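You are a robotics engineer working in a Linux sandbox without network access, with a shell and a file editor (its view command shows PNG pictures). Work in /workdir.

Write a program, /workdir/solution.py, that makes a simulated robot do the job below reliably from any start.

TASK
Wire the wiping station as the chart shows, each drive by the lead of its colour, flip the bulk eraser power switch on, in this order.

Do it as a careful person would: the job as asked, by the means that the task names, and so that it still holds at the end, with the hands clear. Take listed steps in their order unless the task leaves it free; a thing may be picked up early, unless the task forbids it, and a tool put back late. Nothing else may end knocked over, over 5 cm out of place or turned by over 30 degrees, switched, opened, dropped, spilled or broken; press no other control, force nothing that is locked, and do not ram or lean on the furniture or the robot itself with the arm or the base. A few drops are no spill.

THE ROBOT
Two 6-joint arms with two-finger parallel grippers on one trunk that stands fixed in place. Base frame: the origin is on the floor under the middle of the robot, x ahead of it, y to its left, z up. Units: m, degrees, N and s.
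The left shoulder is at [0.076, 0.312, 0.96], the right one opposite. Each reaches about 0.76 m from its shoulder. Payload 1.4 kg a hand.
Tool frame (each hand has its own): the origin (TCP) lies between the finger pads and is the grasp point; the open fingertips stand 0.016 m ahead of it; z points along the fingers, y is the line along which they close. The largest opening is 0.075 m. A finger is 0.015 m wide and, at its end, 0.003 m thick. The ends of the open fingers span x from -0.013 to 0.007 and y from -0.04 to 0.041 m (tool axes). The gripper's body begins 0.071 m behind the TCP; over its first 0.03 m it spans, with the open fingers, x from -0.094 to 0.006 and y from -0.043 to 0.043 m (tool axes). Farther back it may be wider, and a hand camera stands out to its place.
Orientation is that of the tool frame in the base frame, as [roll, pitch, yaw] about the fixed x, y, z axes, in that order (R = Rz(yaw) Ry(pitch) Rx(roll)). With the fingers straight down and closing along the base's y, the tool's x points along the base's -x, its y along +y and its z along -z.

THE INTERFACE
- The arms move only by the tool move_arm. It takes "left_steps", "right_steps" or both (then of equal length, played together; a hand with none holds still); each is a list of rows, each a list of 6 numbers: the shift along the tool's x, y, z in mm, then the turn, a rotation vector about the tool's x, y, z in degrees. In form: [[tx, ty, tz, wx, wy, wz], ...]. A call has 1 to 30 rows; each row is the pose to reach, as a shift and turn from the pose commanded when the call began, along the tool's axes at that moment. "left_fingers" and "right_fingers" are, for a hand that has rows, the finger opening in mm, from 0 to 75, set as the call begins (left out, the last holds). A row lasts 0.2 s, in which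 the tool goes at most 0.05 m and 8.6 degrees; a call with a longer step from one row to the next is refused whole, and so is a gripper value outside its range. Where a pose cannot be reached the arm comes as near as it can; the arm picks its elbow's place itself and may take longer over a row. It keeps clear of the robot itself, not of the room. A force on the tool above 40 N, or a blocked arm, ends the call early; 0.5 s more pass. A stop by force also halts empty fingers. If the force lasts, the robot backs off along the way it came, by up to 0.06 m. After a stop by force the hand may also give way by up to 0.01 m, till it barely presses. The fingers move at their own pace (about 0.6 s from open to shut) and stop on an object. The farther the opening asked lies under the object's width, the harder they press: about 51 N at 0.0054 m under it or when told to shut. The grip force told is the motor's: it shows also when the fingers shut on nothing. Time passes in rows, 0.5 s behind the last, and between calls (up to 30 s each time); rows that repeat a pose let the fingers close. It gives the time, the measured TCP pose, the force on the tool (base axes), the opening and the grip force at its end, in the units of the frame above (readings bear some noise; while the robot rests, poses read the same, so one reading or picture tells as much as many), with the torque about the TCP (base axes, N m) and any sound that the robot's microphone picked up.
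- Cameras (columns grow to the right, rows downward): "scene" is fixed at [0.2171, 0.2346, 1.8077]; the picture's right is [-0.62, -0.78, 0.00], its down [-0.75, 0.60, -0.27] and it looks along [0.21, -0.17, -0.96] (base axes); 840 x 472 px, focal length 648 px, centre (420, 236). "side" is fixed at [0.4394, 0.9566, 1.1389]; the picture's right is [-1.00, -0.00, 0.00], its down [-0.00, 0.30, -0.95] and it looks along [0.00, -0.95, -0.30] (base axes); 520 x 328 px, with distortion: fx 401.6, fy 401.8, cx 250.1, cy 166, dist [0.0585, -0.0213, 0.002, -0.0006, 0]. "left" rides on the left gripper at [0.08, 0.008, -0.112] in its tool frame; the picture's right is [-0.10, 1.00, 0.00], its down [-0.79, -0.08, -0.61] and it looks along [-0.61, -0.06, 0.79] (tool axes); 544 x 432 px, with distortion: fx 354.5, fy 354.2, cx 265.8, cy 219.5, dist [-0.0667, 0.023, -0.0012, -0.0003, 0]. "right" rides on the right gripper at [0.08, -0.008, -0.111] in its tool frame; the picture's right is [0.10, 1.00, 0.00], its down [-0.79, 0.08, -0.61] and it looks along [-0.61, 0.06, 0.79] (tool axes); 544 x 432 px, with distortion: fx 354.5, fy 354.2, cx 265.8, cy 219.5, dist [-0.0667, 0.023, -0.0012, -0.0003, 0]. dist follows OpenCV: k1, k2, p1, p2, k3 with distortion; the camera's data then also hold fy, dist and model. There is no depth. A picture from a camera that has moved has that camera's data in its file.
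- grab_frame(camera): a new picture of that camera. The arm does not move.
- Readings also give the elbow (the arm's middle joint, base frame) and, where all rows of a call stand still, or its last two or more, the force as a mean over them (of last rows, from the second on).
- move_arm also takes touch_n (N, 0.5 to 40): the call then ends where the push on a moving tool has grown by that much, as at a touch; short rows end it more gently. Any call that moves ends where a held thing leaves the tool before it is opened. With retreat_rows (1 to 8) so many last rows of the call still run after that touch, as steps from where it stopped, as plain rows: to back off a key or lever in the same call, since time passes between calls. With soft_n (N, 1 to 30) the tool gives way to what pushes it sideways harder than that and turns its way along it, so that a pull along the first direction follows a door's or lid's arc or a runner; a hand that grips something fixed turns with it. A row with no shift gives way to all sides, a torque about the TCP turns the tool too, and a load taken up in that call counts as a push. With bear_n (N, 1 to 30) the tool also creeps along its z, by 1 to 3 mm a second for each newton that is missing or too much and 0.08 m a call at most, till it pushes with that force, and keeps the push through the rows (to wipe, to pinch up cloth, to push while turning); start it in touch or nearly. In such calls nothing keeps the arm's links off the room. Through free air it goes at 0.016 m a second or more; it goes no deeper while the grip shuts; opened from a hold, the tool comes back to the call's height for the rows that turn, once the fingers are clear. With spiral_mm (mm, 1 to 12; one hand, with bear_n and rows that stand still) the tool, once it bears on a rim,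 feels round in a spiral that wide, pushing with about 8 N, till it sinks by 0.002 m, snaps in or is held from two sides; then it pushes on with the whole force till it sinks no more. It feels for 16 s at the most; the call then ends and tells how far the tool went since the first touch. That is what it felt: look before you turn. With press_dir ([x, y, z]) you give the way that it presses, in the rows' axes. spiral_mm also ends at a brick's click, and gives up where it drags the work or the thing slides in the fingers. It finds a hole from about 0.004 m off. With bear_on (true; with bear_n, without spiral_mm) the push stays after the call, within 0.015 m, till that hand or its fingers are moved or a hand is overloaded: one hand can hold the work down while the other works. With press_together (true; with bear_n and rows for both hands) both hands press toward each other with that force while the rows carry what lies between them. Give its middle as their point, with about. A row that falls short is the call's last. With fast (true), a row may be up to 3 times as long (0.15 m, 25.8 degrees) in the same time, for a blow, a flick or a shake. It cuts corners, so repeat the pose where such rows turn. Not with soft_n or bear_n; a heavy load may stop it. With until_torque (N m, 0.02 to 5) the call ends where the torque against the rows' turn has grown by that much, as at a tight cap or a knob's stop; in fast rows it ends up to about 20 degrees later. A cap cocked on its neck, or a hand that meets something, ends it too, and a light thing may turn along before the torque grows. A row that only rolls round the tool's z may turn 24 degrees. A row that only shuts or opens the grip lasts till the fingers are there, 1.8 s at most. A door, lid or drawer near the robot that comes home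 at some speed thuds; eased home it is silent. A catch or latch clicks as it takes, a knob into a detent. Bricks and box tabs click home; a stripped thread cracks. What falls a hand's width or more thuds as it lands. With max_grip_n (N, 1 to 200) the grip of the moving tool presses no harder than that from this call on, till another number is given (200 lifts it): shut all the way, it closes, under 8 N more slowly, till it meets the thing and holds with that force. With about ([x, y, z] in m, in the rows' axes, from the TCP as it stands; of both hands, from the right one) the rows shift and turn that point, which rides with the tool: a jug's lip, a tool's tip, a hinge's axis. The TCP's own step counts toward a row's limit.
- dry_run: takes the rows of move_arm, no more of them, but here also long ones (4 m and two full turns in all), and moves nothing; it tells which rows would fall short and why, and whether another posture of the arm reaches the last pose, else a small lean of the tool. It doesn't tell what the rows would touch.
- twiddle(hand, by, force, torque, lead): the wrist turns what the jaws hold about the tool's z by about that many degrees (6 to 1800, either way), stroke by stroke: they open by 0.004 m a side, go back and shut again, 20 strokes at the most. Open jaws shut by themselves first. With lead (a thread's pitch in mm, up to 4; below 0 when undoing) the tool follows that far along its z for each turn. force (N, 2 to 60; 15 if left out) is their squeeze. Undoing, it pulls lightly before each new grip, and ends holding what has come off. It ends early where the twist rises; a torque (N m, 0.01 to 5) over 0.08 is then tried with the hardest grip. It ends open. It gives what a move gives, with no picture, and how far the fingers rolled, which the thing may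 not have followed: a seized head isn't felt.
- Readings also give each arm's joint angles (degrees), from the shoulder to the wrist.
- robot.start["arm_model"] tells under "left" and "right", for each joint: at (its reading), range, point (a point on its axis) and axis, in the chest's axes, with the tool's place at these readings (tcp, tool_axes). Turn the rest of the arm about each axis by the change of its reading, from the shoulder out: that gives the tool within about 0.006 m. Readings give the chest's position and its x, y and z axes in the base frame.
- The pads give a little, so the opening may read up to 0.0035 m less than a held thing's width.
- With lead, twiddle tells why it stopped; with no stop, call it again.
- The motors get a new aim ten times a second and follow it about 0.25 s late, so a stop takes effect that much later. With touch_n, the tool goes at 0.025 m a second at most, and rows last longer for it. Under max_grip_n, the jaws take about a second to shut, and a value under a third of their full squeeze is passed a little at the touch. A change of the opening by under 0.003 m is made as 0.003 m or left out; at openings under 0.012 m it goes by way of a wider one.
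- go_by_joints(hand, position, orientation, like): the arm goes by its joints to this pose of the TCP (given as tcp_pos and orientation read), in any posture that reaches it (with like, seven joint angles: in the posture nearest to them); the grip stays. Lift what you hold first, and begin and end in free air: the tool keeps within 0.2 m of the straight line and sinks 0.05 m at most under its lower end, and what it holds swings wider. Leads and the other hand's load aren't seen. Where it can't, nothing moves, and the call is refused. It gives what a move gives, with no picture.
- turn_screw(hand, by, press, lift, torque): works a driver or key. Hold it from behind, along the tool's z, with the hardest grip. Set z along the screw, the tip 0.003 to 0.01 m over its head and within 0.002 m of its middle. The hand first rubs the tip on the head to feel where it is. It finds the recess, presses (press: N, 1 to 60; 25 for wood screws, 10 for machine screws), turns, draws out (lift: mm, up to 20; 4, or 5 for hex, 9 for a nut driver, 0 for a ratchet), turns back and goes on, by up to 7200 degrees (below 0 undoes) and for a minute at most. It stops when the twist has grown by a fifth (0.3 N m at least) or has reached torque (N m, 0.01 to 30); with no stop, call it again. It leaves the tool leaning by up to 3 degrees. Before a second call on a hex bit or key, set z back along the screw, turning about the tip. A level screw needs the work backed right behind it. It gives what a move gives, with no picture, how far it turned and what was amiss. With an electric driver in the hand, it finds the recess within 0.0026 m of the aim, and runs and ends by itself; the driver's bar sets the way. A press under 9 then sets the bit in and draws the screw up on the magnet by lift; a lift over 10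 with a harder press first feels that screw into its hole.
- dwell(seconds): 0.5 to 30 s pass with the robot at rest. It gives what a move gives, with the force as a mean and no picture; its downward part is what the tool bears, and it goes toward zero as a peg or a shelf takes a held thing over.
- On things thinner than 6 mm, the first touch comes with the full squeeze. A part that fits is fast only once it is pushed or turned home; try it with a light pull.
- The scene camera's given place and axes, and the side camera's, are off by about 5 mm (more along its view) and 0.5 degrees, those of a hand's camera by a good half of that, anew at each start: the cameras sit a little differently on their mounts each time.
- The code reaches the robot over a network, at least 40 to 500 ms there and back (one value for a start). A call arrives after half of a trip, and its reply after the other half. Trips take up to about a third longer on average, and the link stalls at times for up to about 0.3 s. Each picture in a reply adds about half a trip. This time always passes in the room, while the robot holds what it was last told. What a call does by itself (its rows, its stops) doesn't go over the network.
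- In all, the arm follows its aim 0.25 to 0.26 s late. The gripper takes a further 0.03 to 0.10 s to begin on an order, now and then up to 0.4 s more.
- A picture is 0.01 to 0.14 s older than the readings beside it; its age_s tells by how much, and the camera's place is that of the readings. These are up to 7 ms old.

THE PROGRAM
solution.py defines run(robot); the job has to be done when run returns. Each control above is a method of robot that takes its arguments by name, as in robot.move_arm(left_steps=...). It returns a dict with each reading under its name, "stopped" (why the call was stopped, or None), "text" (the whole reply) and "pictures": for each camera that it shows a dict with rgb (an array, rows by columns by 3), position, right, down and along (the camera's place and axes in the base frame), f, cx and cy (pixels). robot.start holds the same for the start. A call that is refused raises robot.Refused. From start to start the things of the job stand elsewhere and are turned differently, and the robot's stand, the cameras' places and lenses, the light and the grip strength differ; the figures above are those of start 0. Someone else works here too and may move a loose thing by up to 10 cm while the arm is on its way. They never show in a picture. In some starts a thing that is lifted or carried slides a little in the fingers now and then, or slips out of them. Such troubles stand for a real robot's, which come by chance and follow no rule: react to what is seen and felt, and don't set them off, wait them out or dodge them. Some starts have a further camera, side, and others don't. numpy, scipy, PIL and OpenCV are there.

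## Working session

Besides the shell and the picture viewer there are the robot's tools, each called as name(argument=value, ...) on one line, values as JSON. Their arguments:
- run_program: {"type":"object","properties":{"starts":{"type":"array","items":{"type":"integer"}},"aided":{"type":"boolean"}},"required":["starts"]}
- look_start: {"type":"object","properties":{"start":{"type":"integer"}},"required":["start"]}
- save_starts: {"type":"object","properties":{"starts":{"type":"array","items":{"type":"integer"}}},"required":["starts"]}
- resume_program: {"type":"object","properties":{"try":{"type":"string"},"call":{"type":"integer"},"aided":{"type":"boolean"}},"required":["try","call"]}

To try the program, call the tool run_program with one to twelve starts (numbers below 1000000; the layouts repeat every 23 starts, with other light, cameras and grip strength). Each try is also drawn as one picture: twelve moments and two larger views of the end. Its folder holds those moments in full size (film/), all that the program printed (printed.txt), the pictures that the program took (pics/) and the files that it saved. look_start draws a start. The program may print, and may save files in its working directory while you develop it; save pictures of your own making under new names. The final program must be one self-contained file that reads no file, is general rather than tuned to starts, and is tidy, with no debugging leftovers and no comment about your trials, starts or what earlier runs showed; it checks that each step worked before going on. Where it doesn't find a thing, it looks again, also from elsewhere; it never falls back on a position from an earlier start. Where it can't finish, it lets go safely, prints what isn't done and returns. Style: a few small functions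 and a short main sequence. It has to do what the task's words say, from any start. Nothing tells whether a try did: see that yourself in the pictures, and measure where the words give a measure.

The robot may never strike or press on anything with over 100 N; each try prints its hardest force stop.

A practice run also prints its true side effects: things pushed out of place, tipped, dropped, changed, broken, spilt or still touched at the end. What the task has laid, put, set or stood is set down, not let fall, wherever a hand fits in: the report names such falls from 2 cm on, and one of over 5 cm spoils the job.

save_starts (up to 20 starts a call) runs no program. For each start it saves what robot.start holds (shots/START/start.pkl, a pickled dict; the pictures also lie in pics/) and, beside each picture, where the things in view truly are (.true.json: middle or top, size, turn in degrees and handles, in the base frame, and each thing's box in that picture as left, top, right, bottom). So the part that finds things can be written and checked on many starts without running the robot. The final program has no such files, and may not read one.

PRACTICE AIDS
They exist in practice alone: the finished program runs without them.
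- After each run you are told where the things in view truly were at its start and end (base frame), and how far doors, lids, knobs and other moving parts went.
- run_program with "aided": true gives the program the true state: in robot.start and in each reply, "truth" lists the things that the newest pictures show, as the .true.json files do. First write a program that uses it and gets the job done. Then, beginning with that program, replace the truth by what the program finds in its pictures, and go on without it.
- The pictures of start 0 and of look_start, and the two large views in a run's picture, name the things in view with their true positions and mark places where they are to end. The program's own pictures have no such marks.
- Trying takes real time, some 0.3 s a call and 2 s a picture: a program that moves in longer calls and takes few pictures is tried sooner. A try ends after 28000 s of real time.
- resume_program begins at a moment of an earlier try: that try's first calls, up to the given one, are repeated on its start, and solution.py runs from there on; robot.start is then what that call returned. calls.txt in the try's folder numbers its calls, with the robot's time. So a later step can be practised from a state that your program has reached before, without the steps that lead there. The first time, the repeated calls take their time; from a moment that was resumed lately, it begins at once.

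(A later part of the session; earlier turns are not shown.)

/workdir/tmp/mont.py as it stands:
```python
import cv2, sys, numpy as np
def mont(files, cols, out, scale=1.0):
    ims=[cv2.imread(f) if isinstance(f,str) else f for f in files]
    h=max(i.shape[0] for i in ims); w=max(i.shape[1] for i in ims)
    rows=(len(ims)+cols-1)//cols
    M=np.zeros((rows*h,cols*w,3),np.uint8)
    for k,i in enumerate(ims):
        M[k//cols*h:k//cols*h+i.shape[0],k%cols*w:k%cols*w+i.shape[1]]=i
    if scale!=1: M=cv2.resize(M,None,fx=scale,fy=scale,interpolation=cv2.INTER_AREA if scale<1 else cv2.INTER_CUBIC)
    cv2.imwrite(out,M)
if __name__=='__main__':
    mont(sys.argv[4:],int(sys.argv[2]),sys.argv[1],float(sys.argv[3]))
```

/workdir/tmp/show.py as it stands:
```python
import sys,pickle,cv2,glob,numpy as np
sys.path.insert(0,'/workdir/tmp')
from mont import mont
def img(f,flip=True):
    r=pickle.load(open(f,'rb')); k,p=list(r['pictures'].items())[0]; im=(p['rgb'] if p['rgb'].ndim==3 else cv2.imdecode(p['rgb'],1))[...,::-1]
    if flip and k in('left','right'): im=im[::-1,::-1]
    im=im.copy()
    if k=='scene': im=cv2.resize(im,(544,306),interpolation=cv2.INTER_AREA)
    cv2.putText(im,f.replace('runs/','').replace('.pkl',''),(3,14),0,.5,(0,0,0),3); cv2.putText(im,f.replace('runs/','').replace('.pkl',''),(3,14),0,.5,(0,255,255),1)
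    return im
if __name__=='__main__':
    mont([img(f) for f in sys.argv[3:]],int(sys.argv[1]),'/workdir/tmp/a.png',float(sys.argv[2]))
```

```bash
cd /workdir; for s in 9 10 13; do echo "=== $s"; grep -v '^  #' runs/023_start$s/log.txt | grep -v '^survey\|^chart' | cut -c1-170; done
```

```text
=== 9
plan right orange [ 0.468  -0.258   0.7567] 0.08200000000000005 0.04 [   2.4 -105.9    0. ]
  touch 0.7387 off [-0.001  -0.0016 -0.    ] 36.0
  pinched 0.0017
  hang [0.4047 0.0256 0.8753] -39 5 [1.03 1.17] 
  hang [0.396  0.0289 0.8738] -41 5 [1.04 1.26] 
  hang [0.3968 0.0273 0.8728] -40 5 [1.08 1.26] 
CAUGHT 0.016 -3.3 
  comb -0.005 0.0146 -0.0022 0.0051
  hang [0.3867 0.0709 0.8642] 53 12 [0.96 1.06] 
  hang [0.3799 0.0585 0.8704] 62 13 [0.92 1.16] 
  hang [0.3792 0.0567 0.8718] 59 12 [0.96 1.14] 
CAUGHT 0.0161 -2.5 
CHECK both 60 81.1
   orange drive 063_rgauge q 0.91 miss [-57.   -9.2  20.6] [-1.2  2.6 -2.1]  
   orange drive 065_rgauge q 1.04 miss [ 1.6 -1.1 20.5] [ 0.5 -0.3 -0.9]  
   held -2.2999999999999963 0.0161
   orange drive 067_rland q 0.94 miss [ 3.4 -0.4 -2.9] [0.  0.1 0.1]  
      depths [-6.] miss [-2.4 -0.4 -1.7]
   orange drive 069_rland q 0.95 miss [-2.3 -0.2 -3. ] [-1.   1.8  0.6]  
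      depths [-6. -6.] miss [-2.3 -0.2 -3. ]
SEAT 17 snap
   orange drive 071_rseat q 0.94 miss [-2.1 -0.  -7.8] [ 0.4 -1.3  0.5] snap 
   orange hub 076_lgauge q 1.03 miss [-47.6   7.2  28.8] [ 3.6  1.9 -1.3]  
   orange hub 078_lgauge q 0.99 miss [ 0.2 10.3 20.7] [ 0.6 -0.4  1.3]  
   held -2.7 0.016
   orange hub 080_lland q 1.02 miss [ 4.5  0.1 -1.7] [ 0.2  0.5 -0.1]  
      depths [-6.] miss [-1.5  0.2 -0.5]
   orange hub 082_lland q 1.01 miss [-1.4 -0.  -1.9] [ 0.8  1.3 -0.8]  
      depths [-6. -6.] miss [-1.4 -0.  -1.9]
SEAT 17 
   orange hub 084_lseat q 1.07 miss [-1.5 -0.1 -4.5] [ 0.7 -0.2 -0.2]  
SEAT 22 snap
   orange hub 086_lseat q 1.05 miss [-1.4 -0.1 -9. ] [ 0.4 -0.4  0.1] snap 
CHECK done 89 125.7
plan right blue [ 0.58   -0.238   0.7634] 0.08200000000000005 0.04 [   2.9 -107.4    0. ]
  touch 0.7392 off [-0.0025 -0.0018  0.0001] 36.0
  pinched 0.0015
  hang [0.3949 0.0373 0.8969] -44 6 [0.94 0.95] TRUE [0.395, 0.033, 0.898] y-44 t3
  hang [0.3965 0.0314 0.8934] -39 5 [1.09 1.07] TRUE [0.394, 0.03, 0.891] y-44 t4
  hang [0.3948 0.0295 0.8912] -38 5 [1.02 1.14] TRUE [0.394, 0.03, 0.889] y-44 t4
CAUGHT 0.0161 -3.3 TRUE [0.394, 0.031, 0.886] y-42 t3
  comb -0.005 0.0132 -0.0032 0.0051
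  hang [0.3946 0.0696 0.8554] 62 9 [0.77 0.93] TRUE [0.383, 0.043, 0.862] y60 t8
  hang [0.3836 0.0515 0.868 ] 59 10 [0.9  0.96] TRUE [0.382, 0.044, 0.863] y60 t8
  hang [0.3824 0.0514 0.867 ] 60 10 [0.81 0.93] TRUE [0.382, 0.044, 0.863] y60 t8
CAUGHT 0.0161 0.1 TRUE [0.381, 0.046, 0.861] y60 t3
CHECK both 132 188.3
   blue drive 135_lgauge q 1.13 miss [-52.6  14.2  29.2] [ 1.2  2.3 -1.7]  TRUE [0.538, 0.045, 0.893] y3 t2
   blue drive 137_lgauge q 1.09 miss [ 4.7  6.4 21.3] [-0.3 -0.6  1. ]  TRUE [0.594, 0.043, 0.884] y5 t1
   held -3.499999999999995 0.0161
   blue drive 139_lland q 1.03 miss [ 4.1  1.9 -0.7] [0.4 0.1 0. ]  TRUE [0.594, 0.038, 0.865] y5 t1
      depths [-3.45] miss [ 0.6  1.9 -0. ]
   blue drive 141_lland q 1.0 miss [ 4.5 -0.3  0. ] [ 0.4  0.4 -0. ]  TRUE [0.598, 0.037, 0.866] y5 t1
      depths [-3.45 -3.3 ] miss [ 4.6 -0.3 -0. ]
   blue drive 143_ldraw_back q 1.09 miss [-0.2 -0.2 -2.7] [ 0.2 -0.4  0.5]  TRUE [0.593, 0.036, 0.863] y5 t0
SEAT 17 snap
   blue drive 145_lseat q 1.09 miss [-0.2 -0.  -8.8] [-0.3 -0.5 -0.2] snap TRUE [0.592, 0.037, 0.857] y4 t0
   blue hub 150_rgauge q 0.81 miss [-35.2  -2.6  51.9] [-0.2 -1.8 -0.1]  TRUE [0.425, 0.127, 0.841] y4 t4
   blue hub 152_rgauge q 0.83 miss [ 3.5 -2.8 21.1] [ 0.2 -0.5 -0.8]  TRUE [0.464, 0.13, 0.811] y3 t3
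   held 0.30000000000000254 0.016
   blue hub 154_rland q 0.71 miss [ 1.2 -0.8 -1.8] [-0.7  0.6  0.5]  TRUE [0.462, 0.132, 0.788] y5 t2
      depths [-6.] miss [-4.6 -0.8 -0.6]
   blue hub 156_rland q 0.68 miss [10.   1.3  1.4] [-0.2 -0.4  0.2]  TRUE [0.476, 0.134, 0.79] y4 t2
      depths [-6.    1.65] miss [17.4  1.3  0. ]
CAPPED
=== 10
plan left green [0.423  0.386  0.7548] 0.08400000000000005 0.04 [ 2.2 95.1  0. ]
  touch 0.7371 off [0.0006 0.0003 0.    ] 36.0
  pinched 0.0021
  hang [0.4036 0.0372 0.9003] 52 1 [1.06 1.19] TRUE [0.394, 0.03, 0.909] y44 t3
  hang [0.3999 0.028  0.9014] 45 1 [1.02 1.15] TRUE [0.391, 0.028, 0.905] y44 t3
  hang [0.402  0.0317 0.8974] 54 3 [0.95 1.12] TRUE [0.39, 0.028, 0.904] y43 t3
  hang [0.3995 0.0278 0.8988] 55 1 [1.02 1.13] TRUE [0.39, 0.029, 0.903] y43 t3
CAUGHT 0.0172 0.5 TRUE [0.393, 0.027, 0.901] y47 t3
  hang [0.3977 0.0287 0.8935] 52 2 [1.05 1.19] TRUE [0.389, 0.029, 0.9] y43 t3
  hang [0.4008 0.0345 0.8915] 49 1 [1.06 1.17] TRUE [0.388, 0.029, 0.899] y43 t3
  hang [0.397  0.0292 0.8952] 47 1 [1.04 1.16] TRUE [0.388, 0.029, 0.899] y43 t3
  hang [0.4    0.033  0.8921] 44 1 [1.04 1.09] TRUE [0.388, 0.029, 0.898] y43 t3
  hang [0.3955 0.0273 0.8956] 48 1 [1.01 1.09] TRUE [0.388, 0.029, 0.898] y43 t3
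  hang [0.3999 0.0295 0.8928] 46 2 [1.   1.17] TRUE [0.388, 0.029, 0.898] y43 t3
  hang [0.4003 0.0322 0.8908] 53 1 [1.01 1.17] TRUE [0.388, 0.029, 0.898] y43 t3
CAUGHT 0.0166 5.9 TRUE [0.392, 0.028, 0.898] y48 t2
  hang [0.397  0.0296 0.8909] 61 2 [1.01 1.1 ] TRUE [0.388, 0.028, 0.897] y43 t3
  hang [0.396  0.0299 0.8934] 50 2 [1.08 1.15] TRUE [0.388, 0.028, 0.897] y43 t3
  hang [0.3978 0.03   0.8924] 47 1 [1.1  1.16] TRUE [0.387, 0.028, 0.897] y43 t3
CAUGHT 0.0162 -0.1 TRUE [0.39, 0.027, 0.897] y45 t3
  comb -0.005 0.0073 -0.0019 0.005
  comb -0.02 0.0136 -0.0047 0.005
  hang [ 0.3831 -0.0106  0.8389] -50 9 [0.83 1.09] TRUE [0.375, -0.004, 0.859] y-50 t7
  present [  0.   0. -10.] [0.0119 0.0406 0.0361]
  hang [0.4001 0.0437 0.8883] -63 8 [0.97 0.97] TRUE [0.393, 0.046, 0.902] y-59 t6
  hang [0.3955 0.0452 0.8935] -60 7 [1.02 1.06] TRUE [0.393, 0.046, 0.902] y-59 t7
  hang [0.3948 0.0473 0.8942] -60 7 [0.98 1.03] TRUE [0.393, 0.046, 0.902] y-59 t7
CAUGHT 0.0162 -0.3 TRUE [0.39, 0.044, 0.902] y-62 t2
CHECK both 99 140.2
   green drive 102_lgauge q 0.98 miss [-51.7   8.1  30. ] [ 1.8  1.2 -2.3]  TRUE [0.521, 0.095, 0.896] y0 t7
   green drive 104_lgauge q 0.94 miss [-1.7  6.1 16.5] [0.7 0.3 0.2]  TRUE [0.57, 0.096, 0.882] y2 t6
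   held -0.0999999999999955 0.0162
   green drive 106_lland q 0.96 miss [1.9 2.3 0.2] [ 0.   0.3 -0.1]  TRUE [0.574, 0.093, 0.865] y2 t6
      depths [1.05] miss [ 2.9  2.3 -0. ]
   green drive 108_lland q 0.96 miss [ 6.6  1.7 -0. ] [0.3 0.  0.2]  TRUE [0.577, 0.092, 0.865] y2 t6
      depths [1.05 0.9 ] miss [ 6.6  1.7 -0. ]
   green drive 110_lland q 0.97 miss [ 6.   0.3 -0.1] [ 0.2 -0.2  0.2]  TRUE [0.577, 0.091, 0.865] y2 t6
      depths [1.05 0.9  0.75] miss [ 6.   0.3 -0. ]
   green drive 112_ldraw_back q 0.95 miss [ 1.5  0.2 -2.8] [-0.3 -1.2  1. ]  TRUE [0.572, 0.09, 0.863] y3 t5
SEAT 17 snap
   green drive 114_lseat q 0.94 miss [ 1.1  0.2 -8.5] [-0.2 -0.7  0.1] snap TRUE [0.572, 0.091, 0.857] y2 t5
   green hub 119_rgauge q 0.84 miss [-38.1  -1.7  44.1] [ 1.8 -0.5  0.9]  TRUE [0.425, 0.027, 0.835] y2 t3
   green hub 121_rgauge q 0.84 miss [ 4.  -2.8 20.4] [ 0.3 -1.3 -0.6]  TRUE [0.467, 0.028, 0.811] y1 t3
   held -0.0999999999999955 0.016
   green hub 123_rland q 0.82 miss [ 4.8 -3.2 -1.6] [-0.1  0.7 -0.2]  TRUE [0.468, 0.028, 0.789] y1 t4
      depths [-6.] miss [-0.8 -3.2 -0.4]
   green hub 125_rland q 0.85 miss [ 5.8 -0.1 -0.4] [-0.   0.4 -0.2]  TRUE [0.475, 0.031, 0.79] y1 t4
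      depths [-6. -6.] miss [ 5.8 -0.1 -0.4]
   green hub 127_rdraw_back q 0.83 miss [ 1.2 -0.5 -3.7] [ 1.  -0.1 -0.9]  TRUE [0.47, 0.03, 0.786] y0 t4
SEAT 17 
   green hub 129_rseat q 0.87 miss [ 0.7 -0.3 -7.7] [ 0.5  0.2 -0.1]  TRUE [0.469, 0.03, 0.782] y1 t4
SEAT 22 snap
   green hub 131_rseat q 0.86 miss [ 0.4 -0.4 -9.2] [-0.3  0.1 -0.3] snap TRUE [0.469, 0.03, 0.781] y1 t3
CHECK done 134 200.5
plan left yellow [0.369  0.294  0.7537] 0.07800000000000004 0.04 [  1.9 100.7   0. ]
  touch 0.7362 off [-0.0001 -0.0013  0.    ] 36.0
  pinched 0.0021
  hang [0.3984 0.028  0.8968] 50 2 [0.99 1.17] TRUE [0.393, 0.029, 0.901] y42 t4
CAPPED
=== 13
plan right blue [ 0.457  -0.333   0.7666] 0.08000000000000004 0.024 [  2.3 -85.6   0. ]
  touch 0.7376 off [ 0.0007 -0.0017  0.    ] 30.478857676238164
  pinched 0.002
  hang [0.3896 0.0083 0.8737] -40 9 [0.89 0.94] TRUE [0.382, 0.025, 0.876] y-34 t7
  hang [0.4027 0.022  0.8733] -29 5 [0.89 0.91] TRUE [0.395, 0.027, 0.868] y-37 t4
  hang [0.4007 0.0183 0.8707] -36 5 [1.01 1.03] TRUE [0.395, 0.026, 0.867] y-37 t4
CAUGHT 0.0179 2.1 TRUE [0.395, 0.027, 0.867] y-51 t1
  hang [0.4012 0.0185 0.865 ] -33 3 [0.9  0.89] TRUE [0.394, 0.025, 0.863] y-37 t4
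  hang [0.3978 0.0212 0.869 ] -34 5 [0.91 0.92] TRUE [0.394, 0.025, 0.862] y-37 t4
  hang [0.3985 0.0174 0.8676] -29 4 [1.   1.05] TRUE [0.394, 0.025, 0.862] y-37 t4
CAUGHT 0.016 1.7 TRUE [0.396, 0.028, 0.862] y-31 t2
  comb -0.005 0.0166 -0.0052 0.0059
  hang [0.3953 0.0631 0.8693] 72 11 [0.72 0.72] TRUE [0.389, 0.044, 0.861] y82 t10
  hang [0.3837 0.057  0.8716] 80 11 [0.88 0.92] TRUE [0.389, 0.045, 0.862] y82 t10
  hang [0.3832 0.0602 0.8683] 82 11 [0.91 1.04] TRUE [0.389, 0.045, 0.862] y81 t10
CAUGHT 0.0168 4.3 TRUE [0.389, 0.046, 0.865] y83 t4
  hang [0.3944 0.0709 0.868 ] 54 5 [0.86 0.83] TRUE [0.388, 0.049, 0.862] y80 t6
  hang [0.389  0.0629 0.876 ] 76 8 [0.91 0.87] TRUE [0.388, 0.049, 0.862] y80 t6
  hang [0.3805 0.0631 0.869 ] 82 6 [0.97 0.96] TRUE [0.388, 0.049, 0.862] y80 t6
  hang [0.382  0.0627 0.8689] 87 5 [0.99 1.1 ] TRUE [0.388, 0.049, 0.862] y80 t6
CAUGHT 0.0261 11.3 TRUE [0.382, 0.051, 0.869] y27 t3
  comb -0.005 0.0153 -0.0026 0.0059
  hang [0.39  0.074 0.868] 58 5 [0.86 0.98] TRUE [0.384, 0.052, 0.86] y77 t6
  hang [0.3824 0.0648 0.8735] 75 8 [0.97 0.86] TRUE [0.384, 0.052, 0.86] y78 t6
  hang [0.376  0.0684 0.8665] 81 7 [0.92 0.87] TRUE [0.384, 0.052, 0.86] y78 t6
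  hang [0.3791 0.0685 0.8675] 88 6 [0.99 1.1 ] TRUE [0.384, 0.052, 0.86] y78 t6
CAUGHT 0.025 8.1 TRUE [0.382, 0.053, 0.865] y17 t2
  comb -0.005 0.0149 -0.0021 0.0051
  hang [0.3905 0.0728 0.8669] 55 6 [0.79 0.96] TRUE [0.384, 0.05, 0.859] y78 t6
  hang [0.383  0.0626 0.8732] 72 7 [0.92 0.92] TRUE [0.385, 0.051, 0.859] y78 t6
  hang [0.3775 0.0692 0.8675] 82 6 [0.87 0.9 ] TRUE [0.385, 0.051, 0.859] y78 t6
  hang [0.3782 0.0629 0.8675] 87 6 [0.96 1.06] TRUE [0.385, 0.051, 0.859] y78 t6
  hang [0.3775 0.0656 0.8641] 96 6 [0.94 1.02] TRUE [0.385, 0.051, 0.859] y78 t6
CAUGHT 0.0254 11.1 TRUE [0.379, 0.051, 0.866] y20 t2
  comb -0.005 0.0156 -0.0019 0.0051
  hang [0.3887 0.0742 0.8673] 53 6 [0.88 0.99] TRUE [0.383, 0.054, 0.859] y78 t6
  hang [0.3782 0.0666 0.8717] 82 8 [0.98 0.92] TRUE [0.383, 0.054, 0.859] y78 t6
  hang [0.3729 0.0684 0.8642] 89 7 [0.84 1.01] TRUE [0.383, 0.054, 0.859] y78 t6
  hang [0.3754 0.0613 0.8664] 71 5 [0.99 0.96] TRUE [0.383, 0.054, 0.859] y78 t6
  hang [0.3824 0.0688 0.869 ] 64 6 [0.92 0.9 ] TRUE [0.383, 0.054, 0.859] y78 t6
  hang [0.3785 0.0654 0.8706] 62 6 [0.94 1.04] TRUE [0.383, 0.054, 0.859] y78 t6
  hang [0.3782 0.0682 0.8707] 51 7 [0.87 0.97] TRUE [0.383, 0.054, 0.859] y78 t6
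  hang [0.3768 0.0626 0.8731] 83 8 [0.91 0.86] TRUE [0.383, 0.054, 0.859] y78 t6
  hang [0.371  0.0673 0.8638] 89 7 [0.9  1.03] TRUE [0.383, 0.054, 0.859] y78 t6
  hang [0.3778 0.064  0.868 ] 93 6 [1.01 1.02] TRUE [0.383, 0.054, 0.859] y78 t6
  comb -0.005 0.0156 -0.0018 0.0051
LAY DOWN left
CHECK done 187 211.5
plan right white [ 0.388  -0.238   0.7666] 0.09400000000000006 0.04 [   2.3 -105.4    0. ]
  touch 0.7387 off [ 0.0008 -0.001   0.    ] 36.0
  pinched 0.0023
CAPPED
```

```bash
cd /workdir; ls runs/023_start7/ | tr '\n' ' '; echo; python3 tmp/show.py 4 0.7 $(ls runs/023_start7/p*.pkl | sed -n 13,28p)
```

```text
calls.txt film film.png log.txt p005_lsurveyA.pkl p007_lsurveyB.pkl p009_lsurveyA.pkl p011_lsurveyB.pkl p014_rsurveyA.pkl p016_rsurveyB.pkl p019_rpick_leadA.pkl p021_rpick_leadB.pkl p023_rpinch.pkl p033_lspot.pkl p035_lspot.pkl p037_lspot.pkl p039_lspot.pkl p041_lspot.pkl p044_lcatch.pkl p047_lcomb.pkl p049_rcomb.pkl p051_rcomb.pkl p052_scomb.pkl p055_lcomb.pkl p058_rspot.pkl p060_rspot.pkl p062_rspot.pkl p065_rcatch.pkl p069_lcomb.pkl p071_rcomb.pkl p073_rcomb.pkl p074_scomb.pkl p077_lcomb.pkl p080_rspot.pkl p082_rspot.pkl p084_rspot.pkl p086_rspot.pkl p089_rcatch.pkl p093_lcomb.pkl p095_rcomb.pkl p097_rcomb.pkl p098_scomb.pkl p101_lcomb.pkl p104_rspot.pkl p106_rspot.pkl p108_rspot.pkl p111_rcatch.pkl p115_lcomb.pkl p117_rcomb.pkl p119_rcomb.pkl p120_scomb.pkl p123_lcomb.pkl p126_rspot.pkl p128_rspot.pkl p130_rspot.pkl p133_rcatch.pkl p137_lcomb.pkl p139_rcomb.pkl p141_rcomb.pkl p142_scomb.pkl p145_lcomb.pkl p148_rspot.pkl p150_rspot.pkl p152_rspot.pkl p155_rcatch.pkl p159_lcomb.pkl p161_rcomb.pkl p163_rcomb.pkl p164_scomb.pkl p167_lcomb.pkl pics printed.txt rec.pkl solution.py 
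```

View /workdir/tmp/a.png

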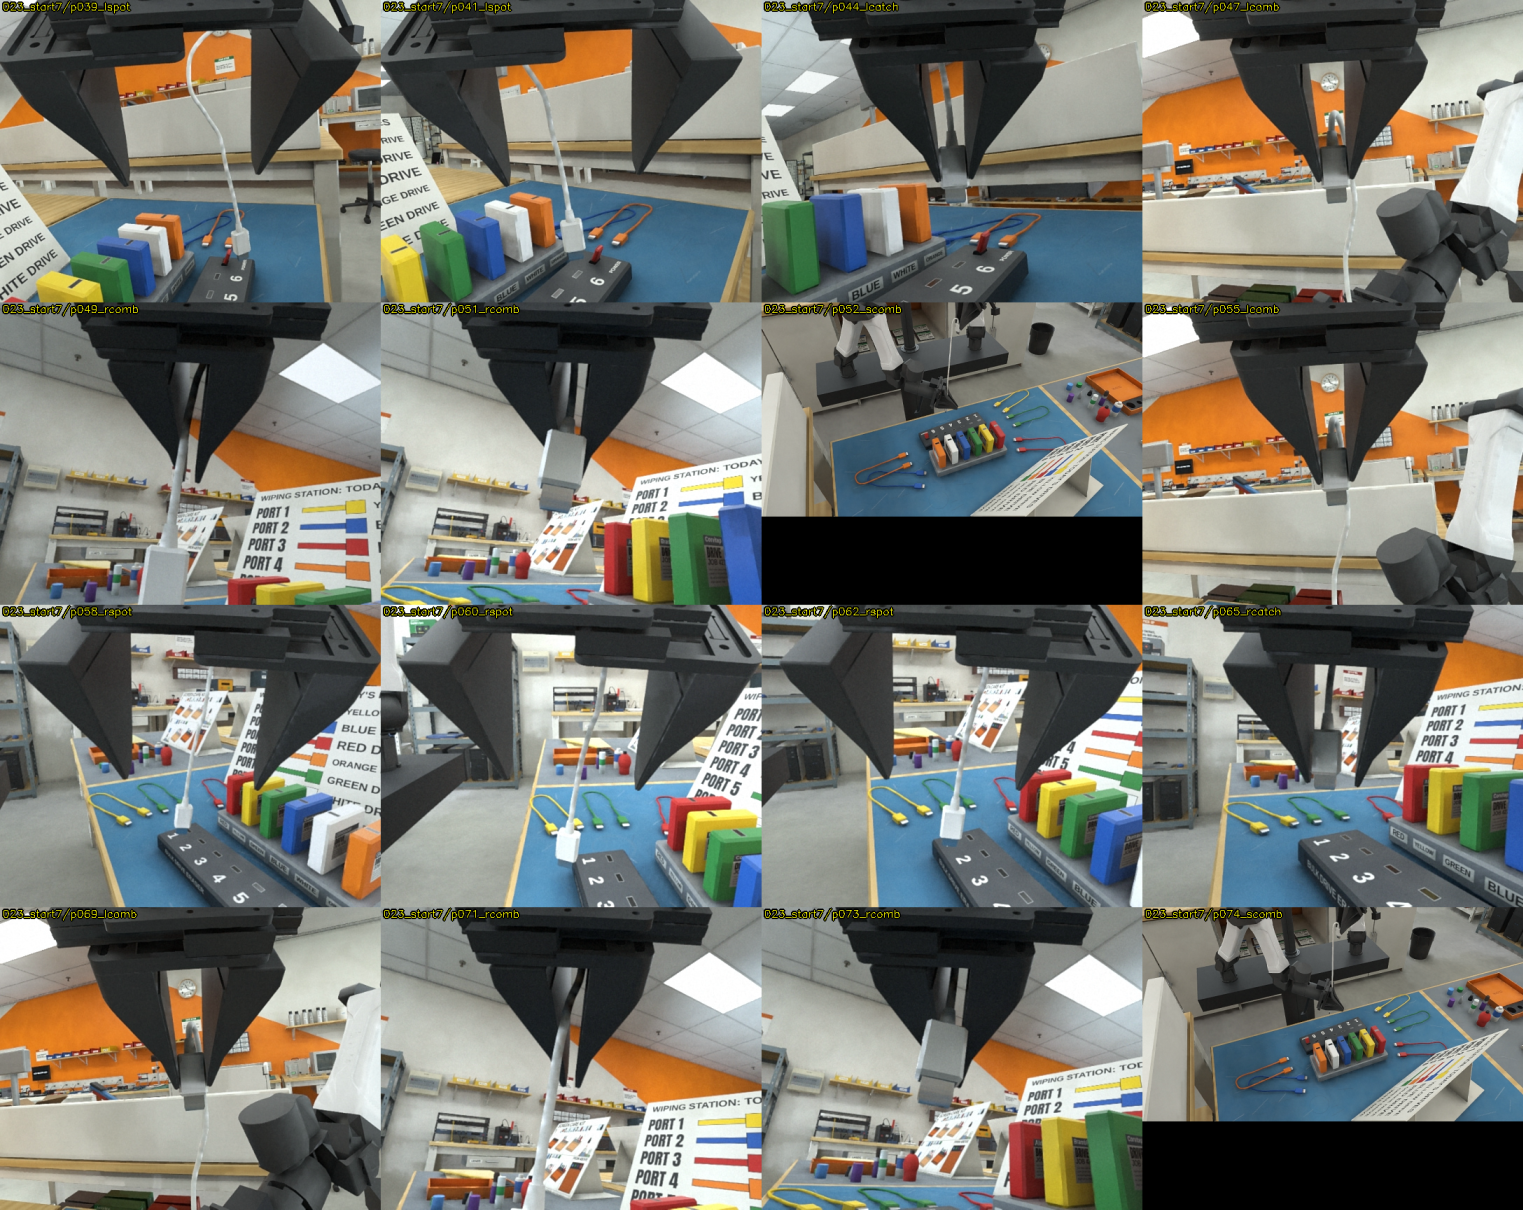

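```bash
cd /workdir; python3 tmp/show.py 3 1.0 runs/023_start7/p065_rcatch.pkl runs/023_start7/p089_rcatch.pkl runs/023_start7/p155_rcatch.pkl $(ls runs/023_start13/p*rcatch.pkl runs/023_start13/p*lcatch.pkl| sort | tail -3); grep -A3 -B3 'CAUGHT 0.025' runs/023_start7/log.txt | cut -c1-200 | head -30
```

```text
  hang [0.3834 0.0572 0.8801] 66 4 [1.1  0.66] TRUE [0.383, 0.038, 0.858] y71 t8
  #63 move t=94.9 (620s) r:[0.3776, 0.0473, 0.8811] w=0.0497 F=[0.5, 0.4, -0.7] catch  
  #64 move t=96.5 (629s) r:[0.3773, 0.0478, 0.8813] w=0.0259 F=[-0.6, 0.0, -0.3] catch  
CAUGHT 0.0259 8.3 TRUE [0.38, 0.039, 0.865] y60 t2
  #66 move t=98.5 (650s) r:[0.3779, 0.0474, 0.8815] w=0.0598 F=[0.5, 1.0, 0.0] catch  
  #67 move t=99.6 (662s) r:[0.3675, 0.0226, 0.9519] w=0.0749 F=[-1.1, 0.3, -1.7] catch  
  #68 move t=101.9 (676s) r:[0.3953, 0.0734, 0.9594] w=0.0749 F=[0.7, -0.8, 2.4] comb  
--
  hang [0.3866 0.0616 0.8787] 63 3 [1.1  0.74] TRUE [0.384, 0.041, 0.857] y65 t6
  #131 move t=186.6 (1259s) r:[0.3816, 0.0527, 0.881] w=0.0497 F=[-2.1, -1.2, -0.5] catch  
  #132 move t=188.4 (1269s) r:[0.3813, 0.0534, 0.8813] w=0.0255 F=[-0.1, -0.7, -0.4] catch  
CAUGHT 0.0255 7.9 TRUE [0.384, 0.043, 0.863] y60 t4
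  #134 move t=189.9 (1278s) r:[0.3816, 0.0532, 0.8813] w=0.0598 F=[-0.8, 0.3, -0.9] catch  
  #135 move t=191.1 (1283s) r:[0.3678, 0.0291, 0.952] w=0.0745 F=[-0.7, 0.0, -1.7] catch  
  #136 move t=193.0 (1289s) r:[0.3988, 0.0741, 0.9542] w=0.0745 F=[1.5, -0.7, 2.3] comb  
```

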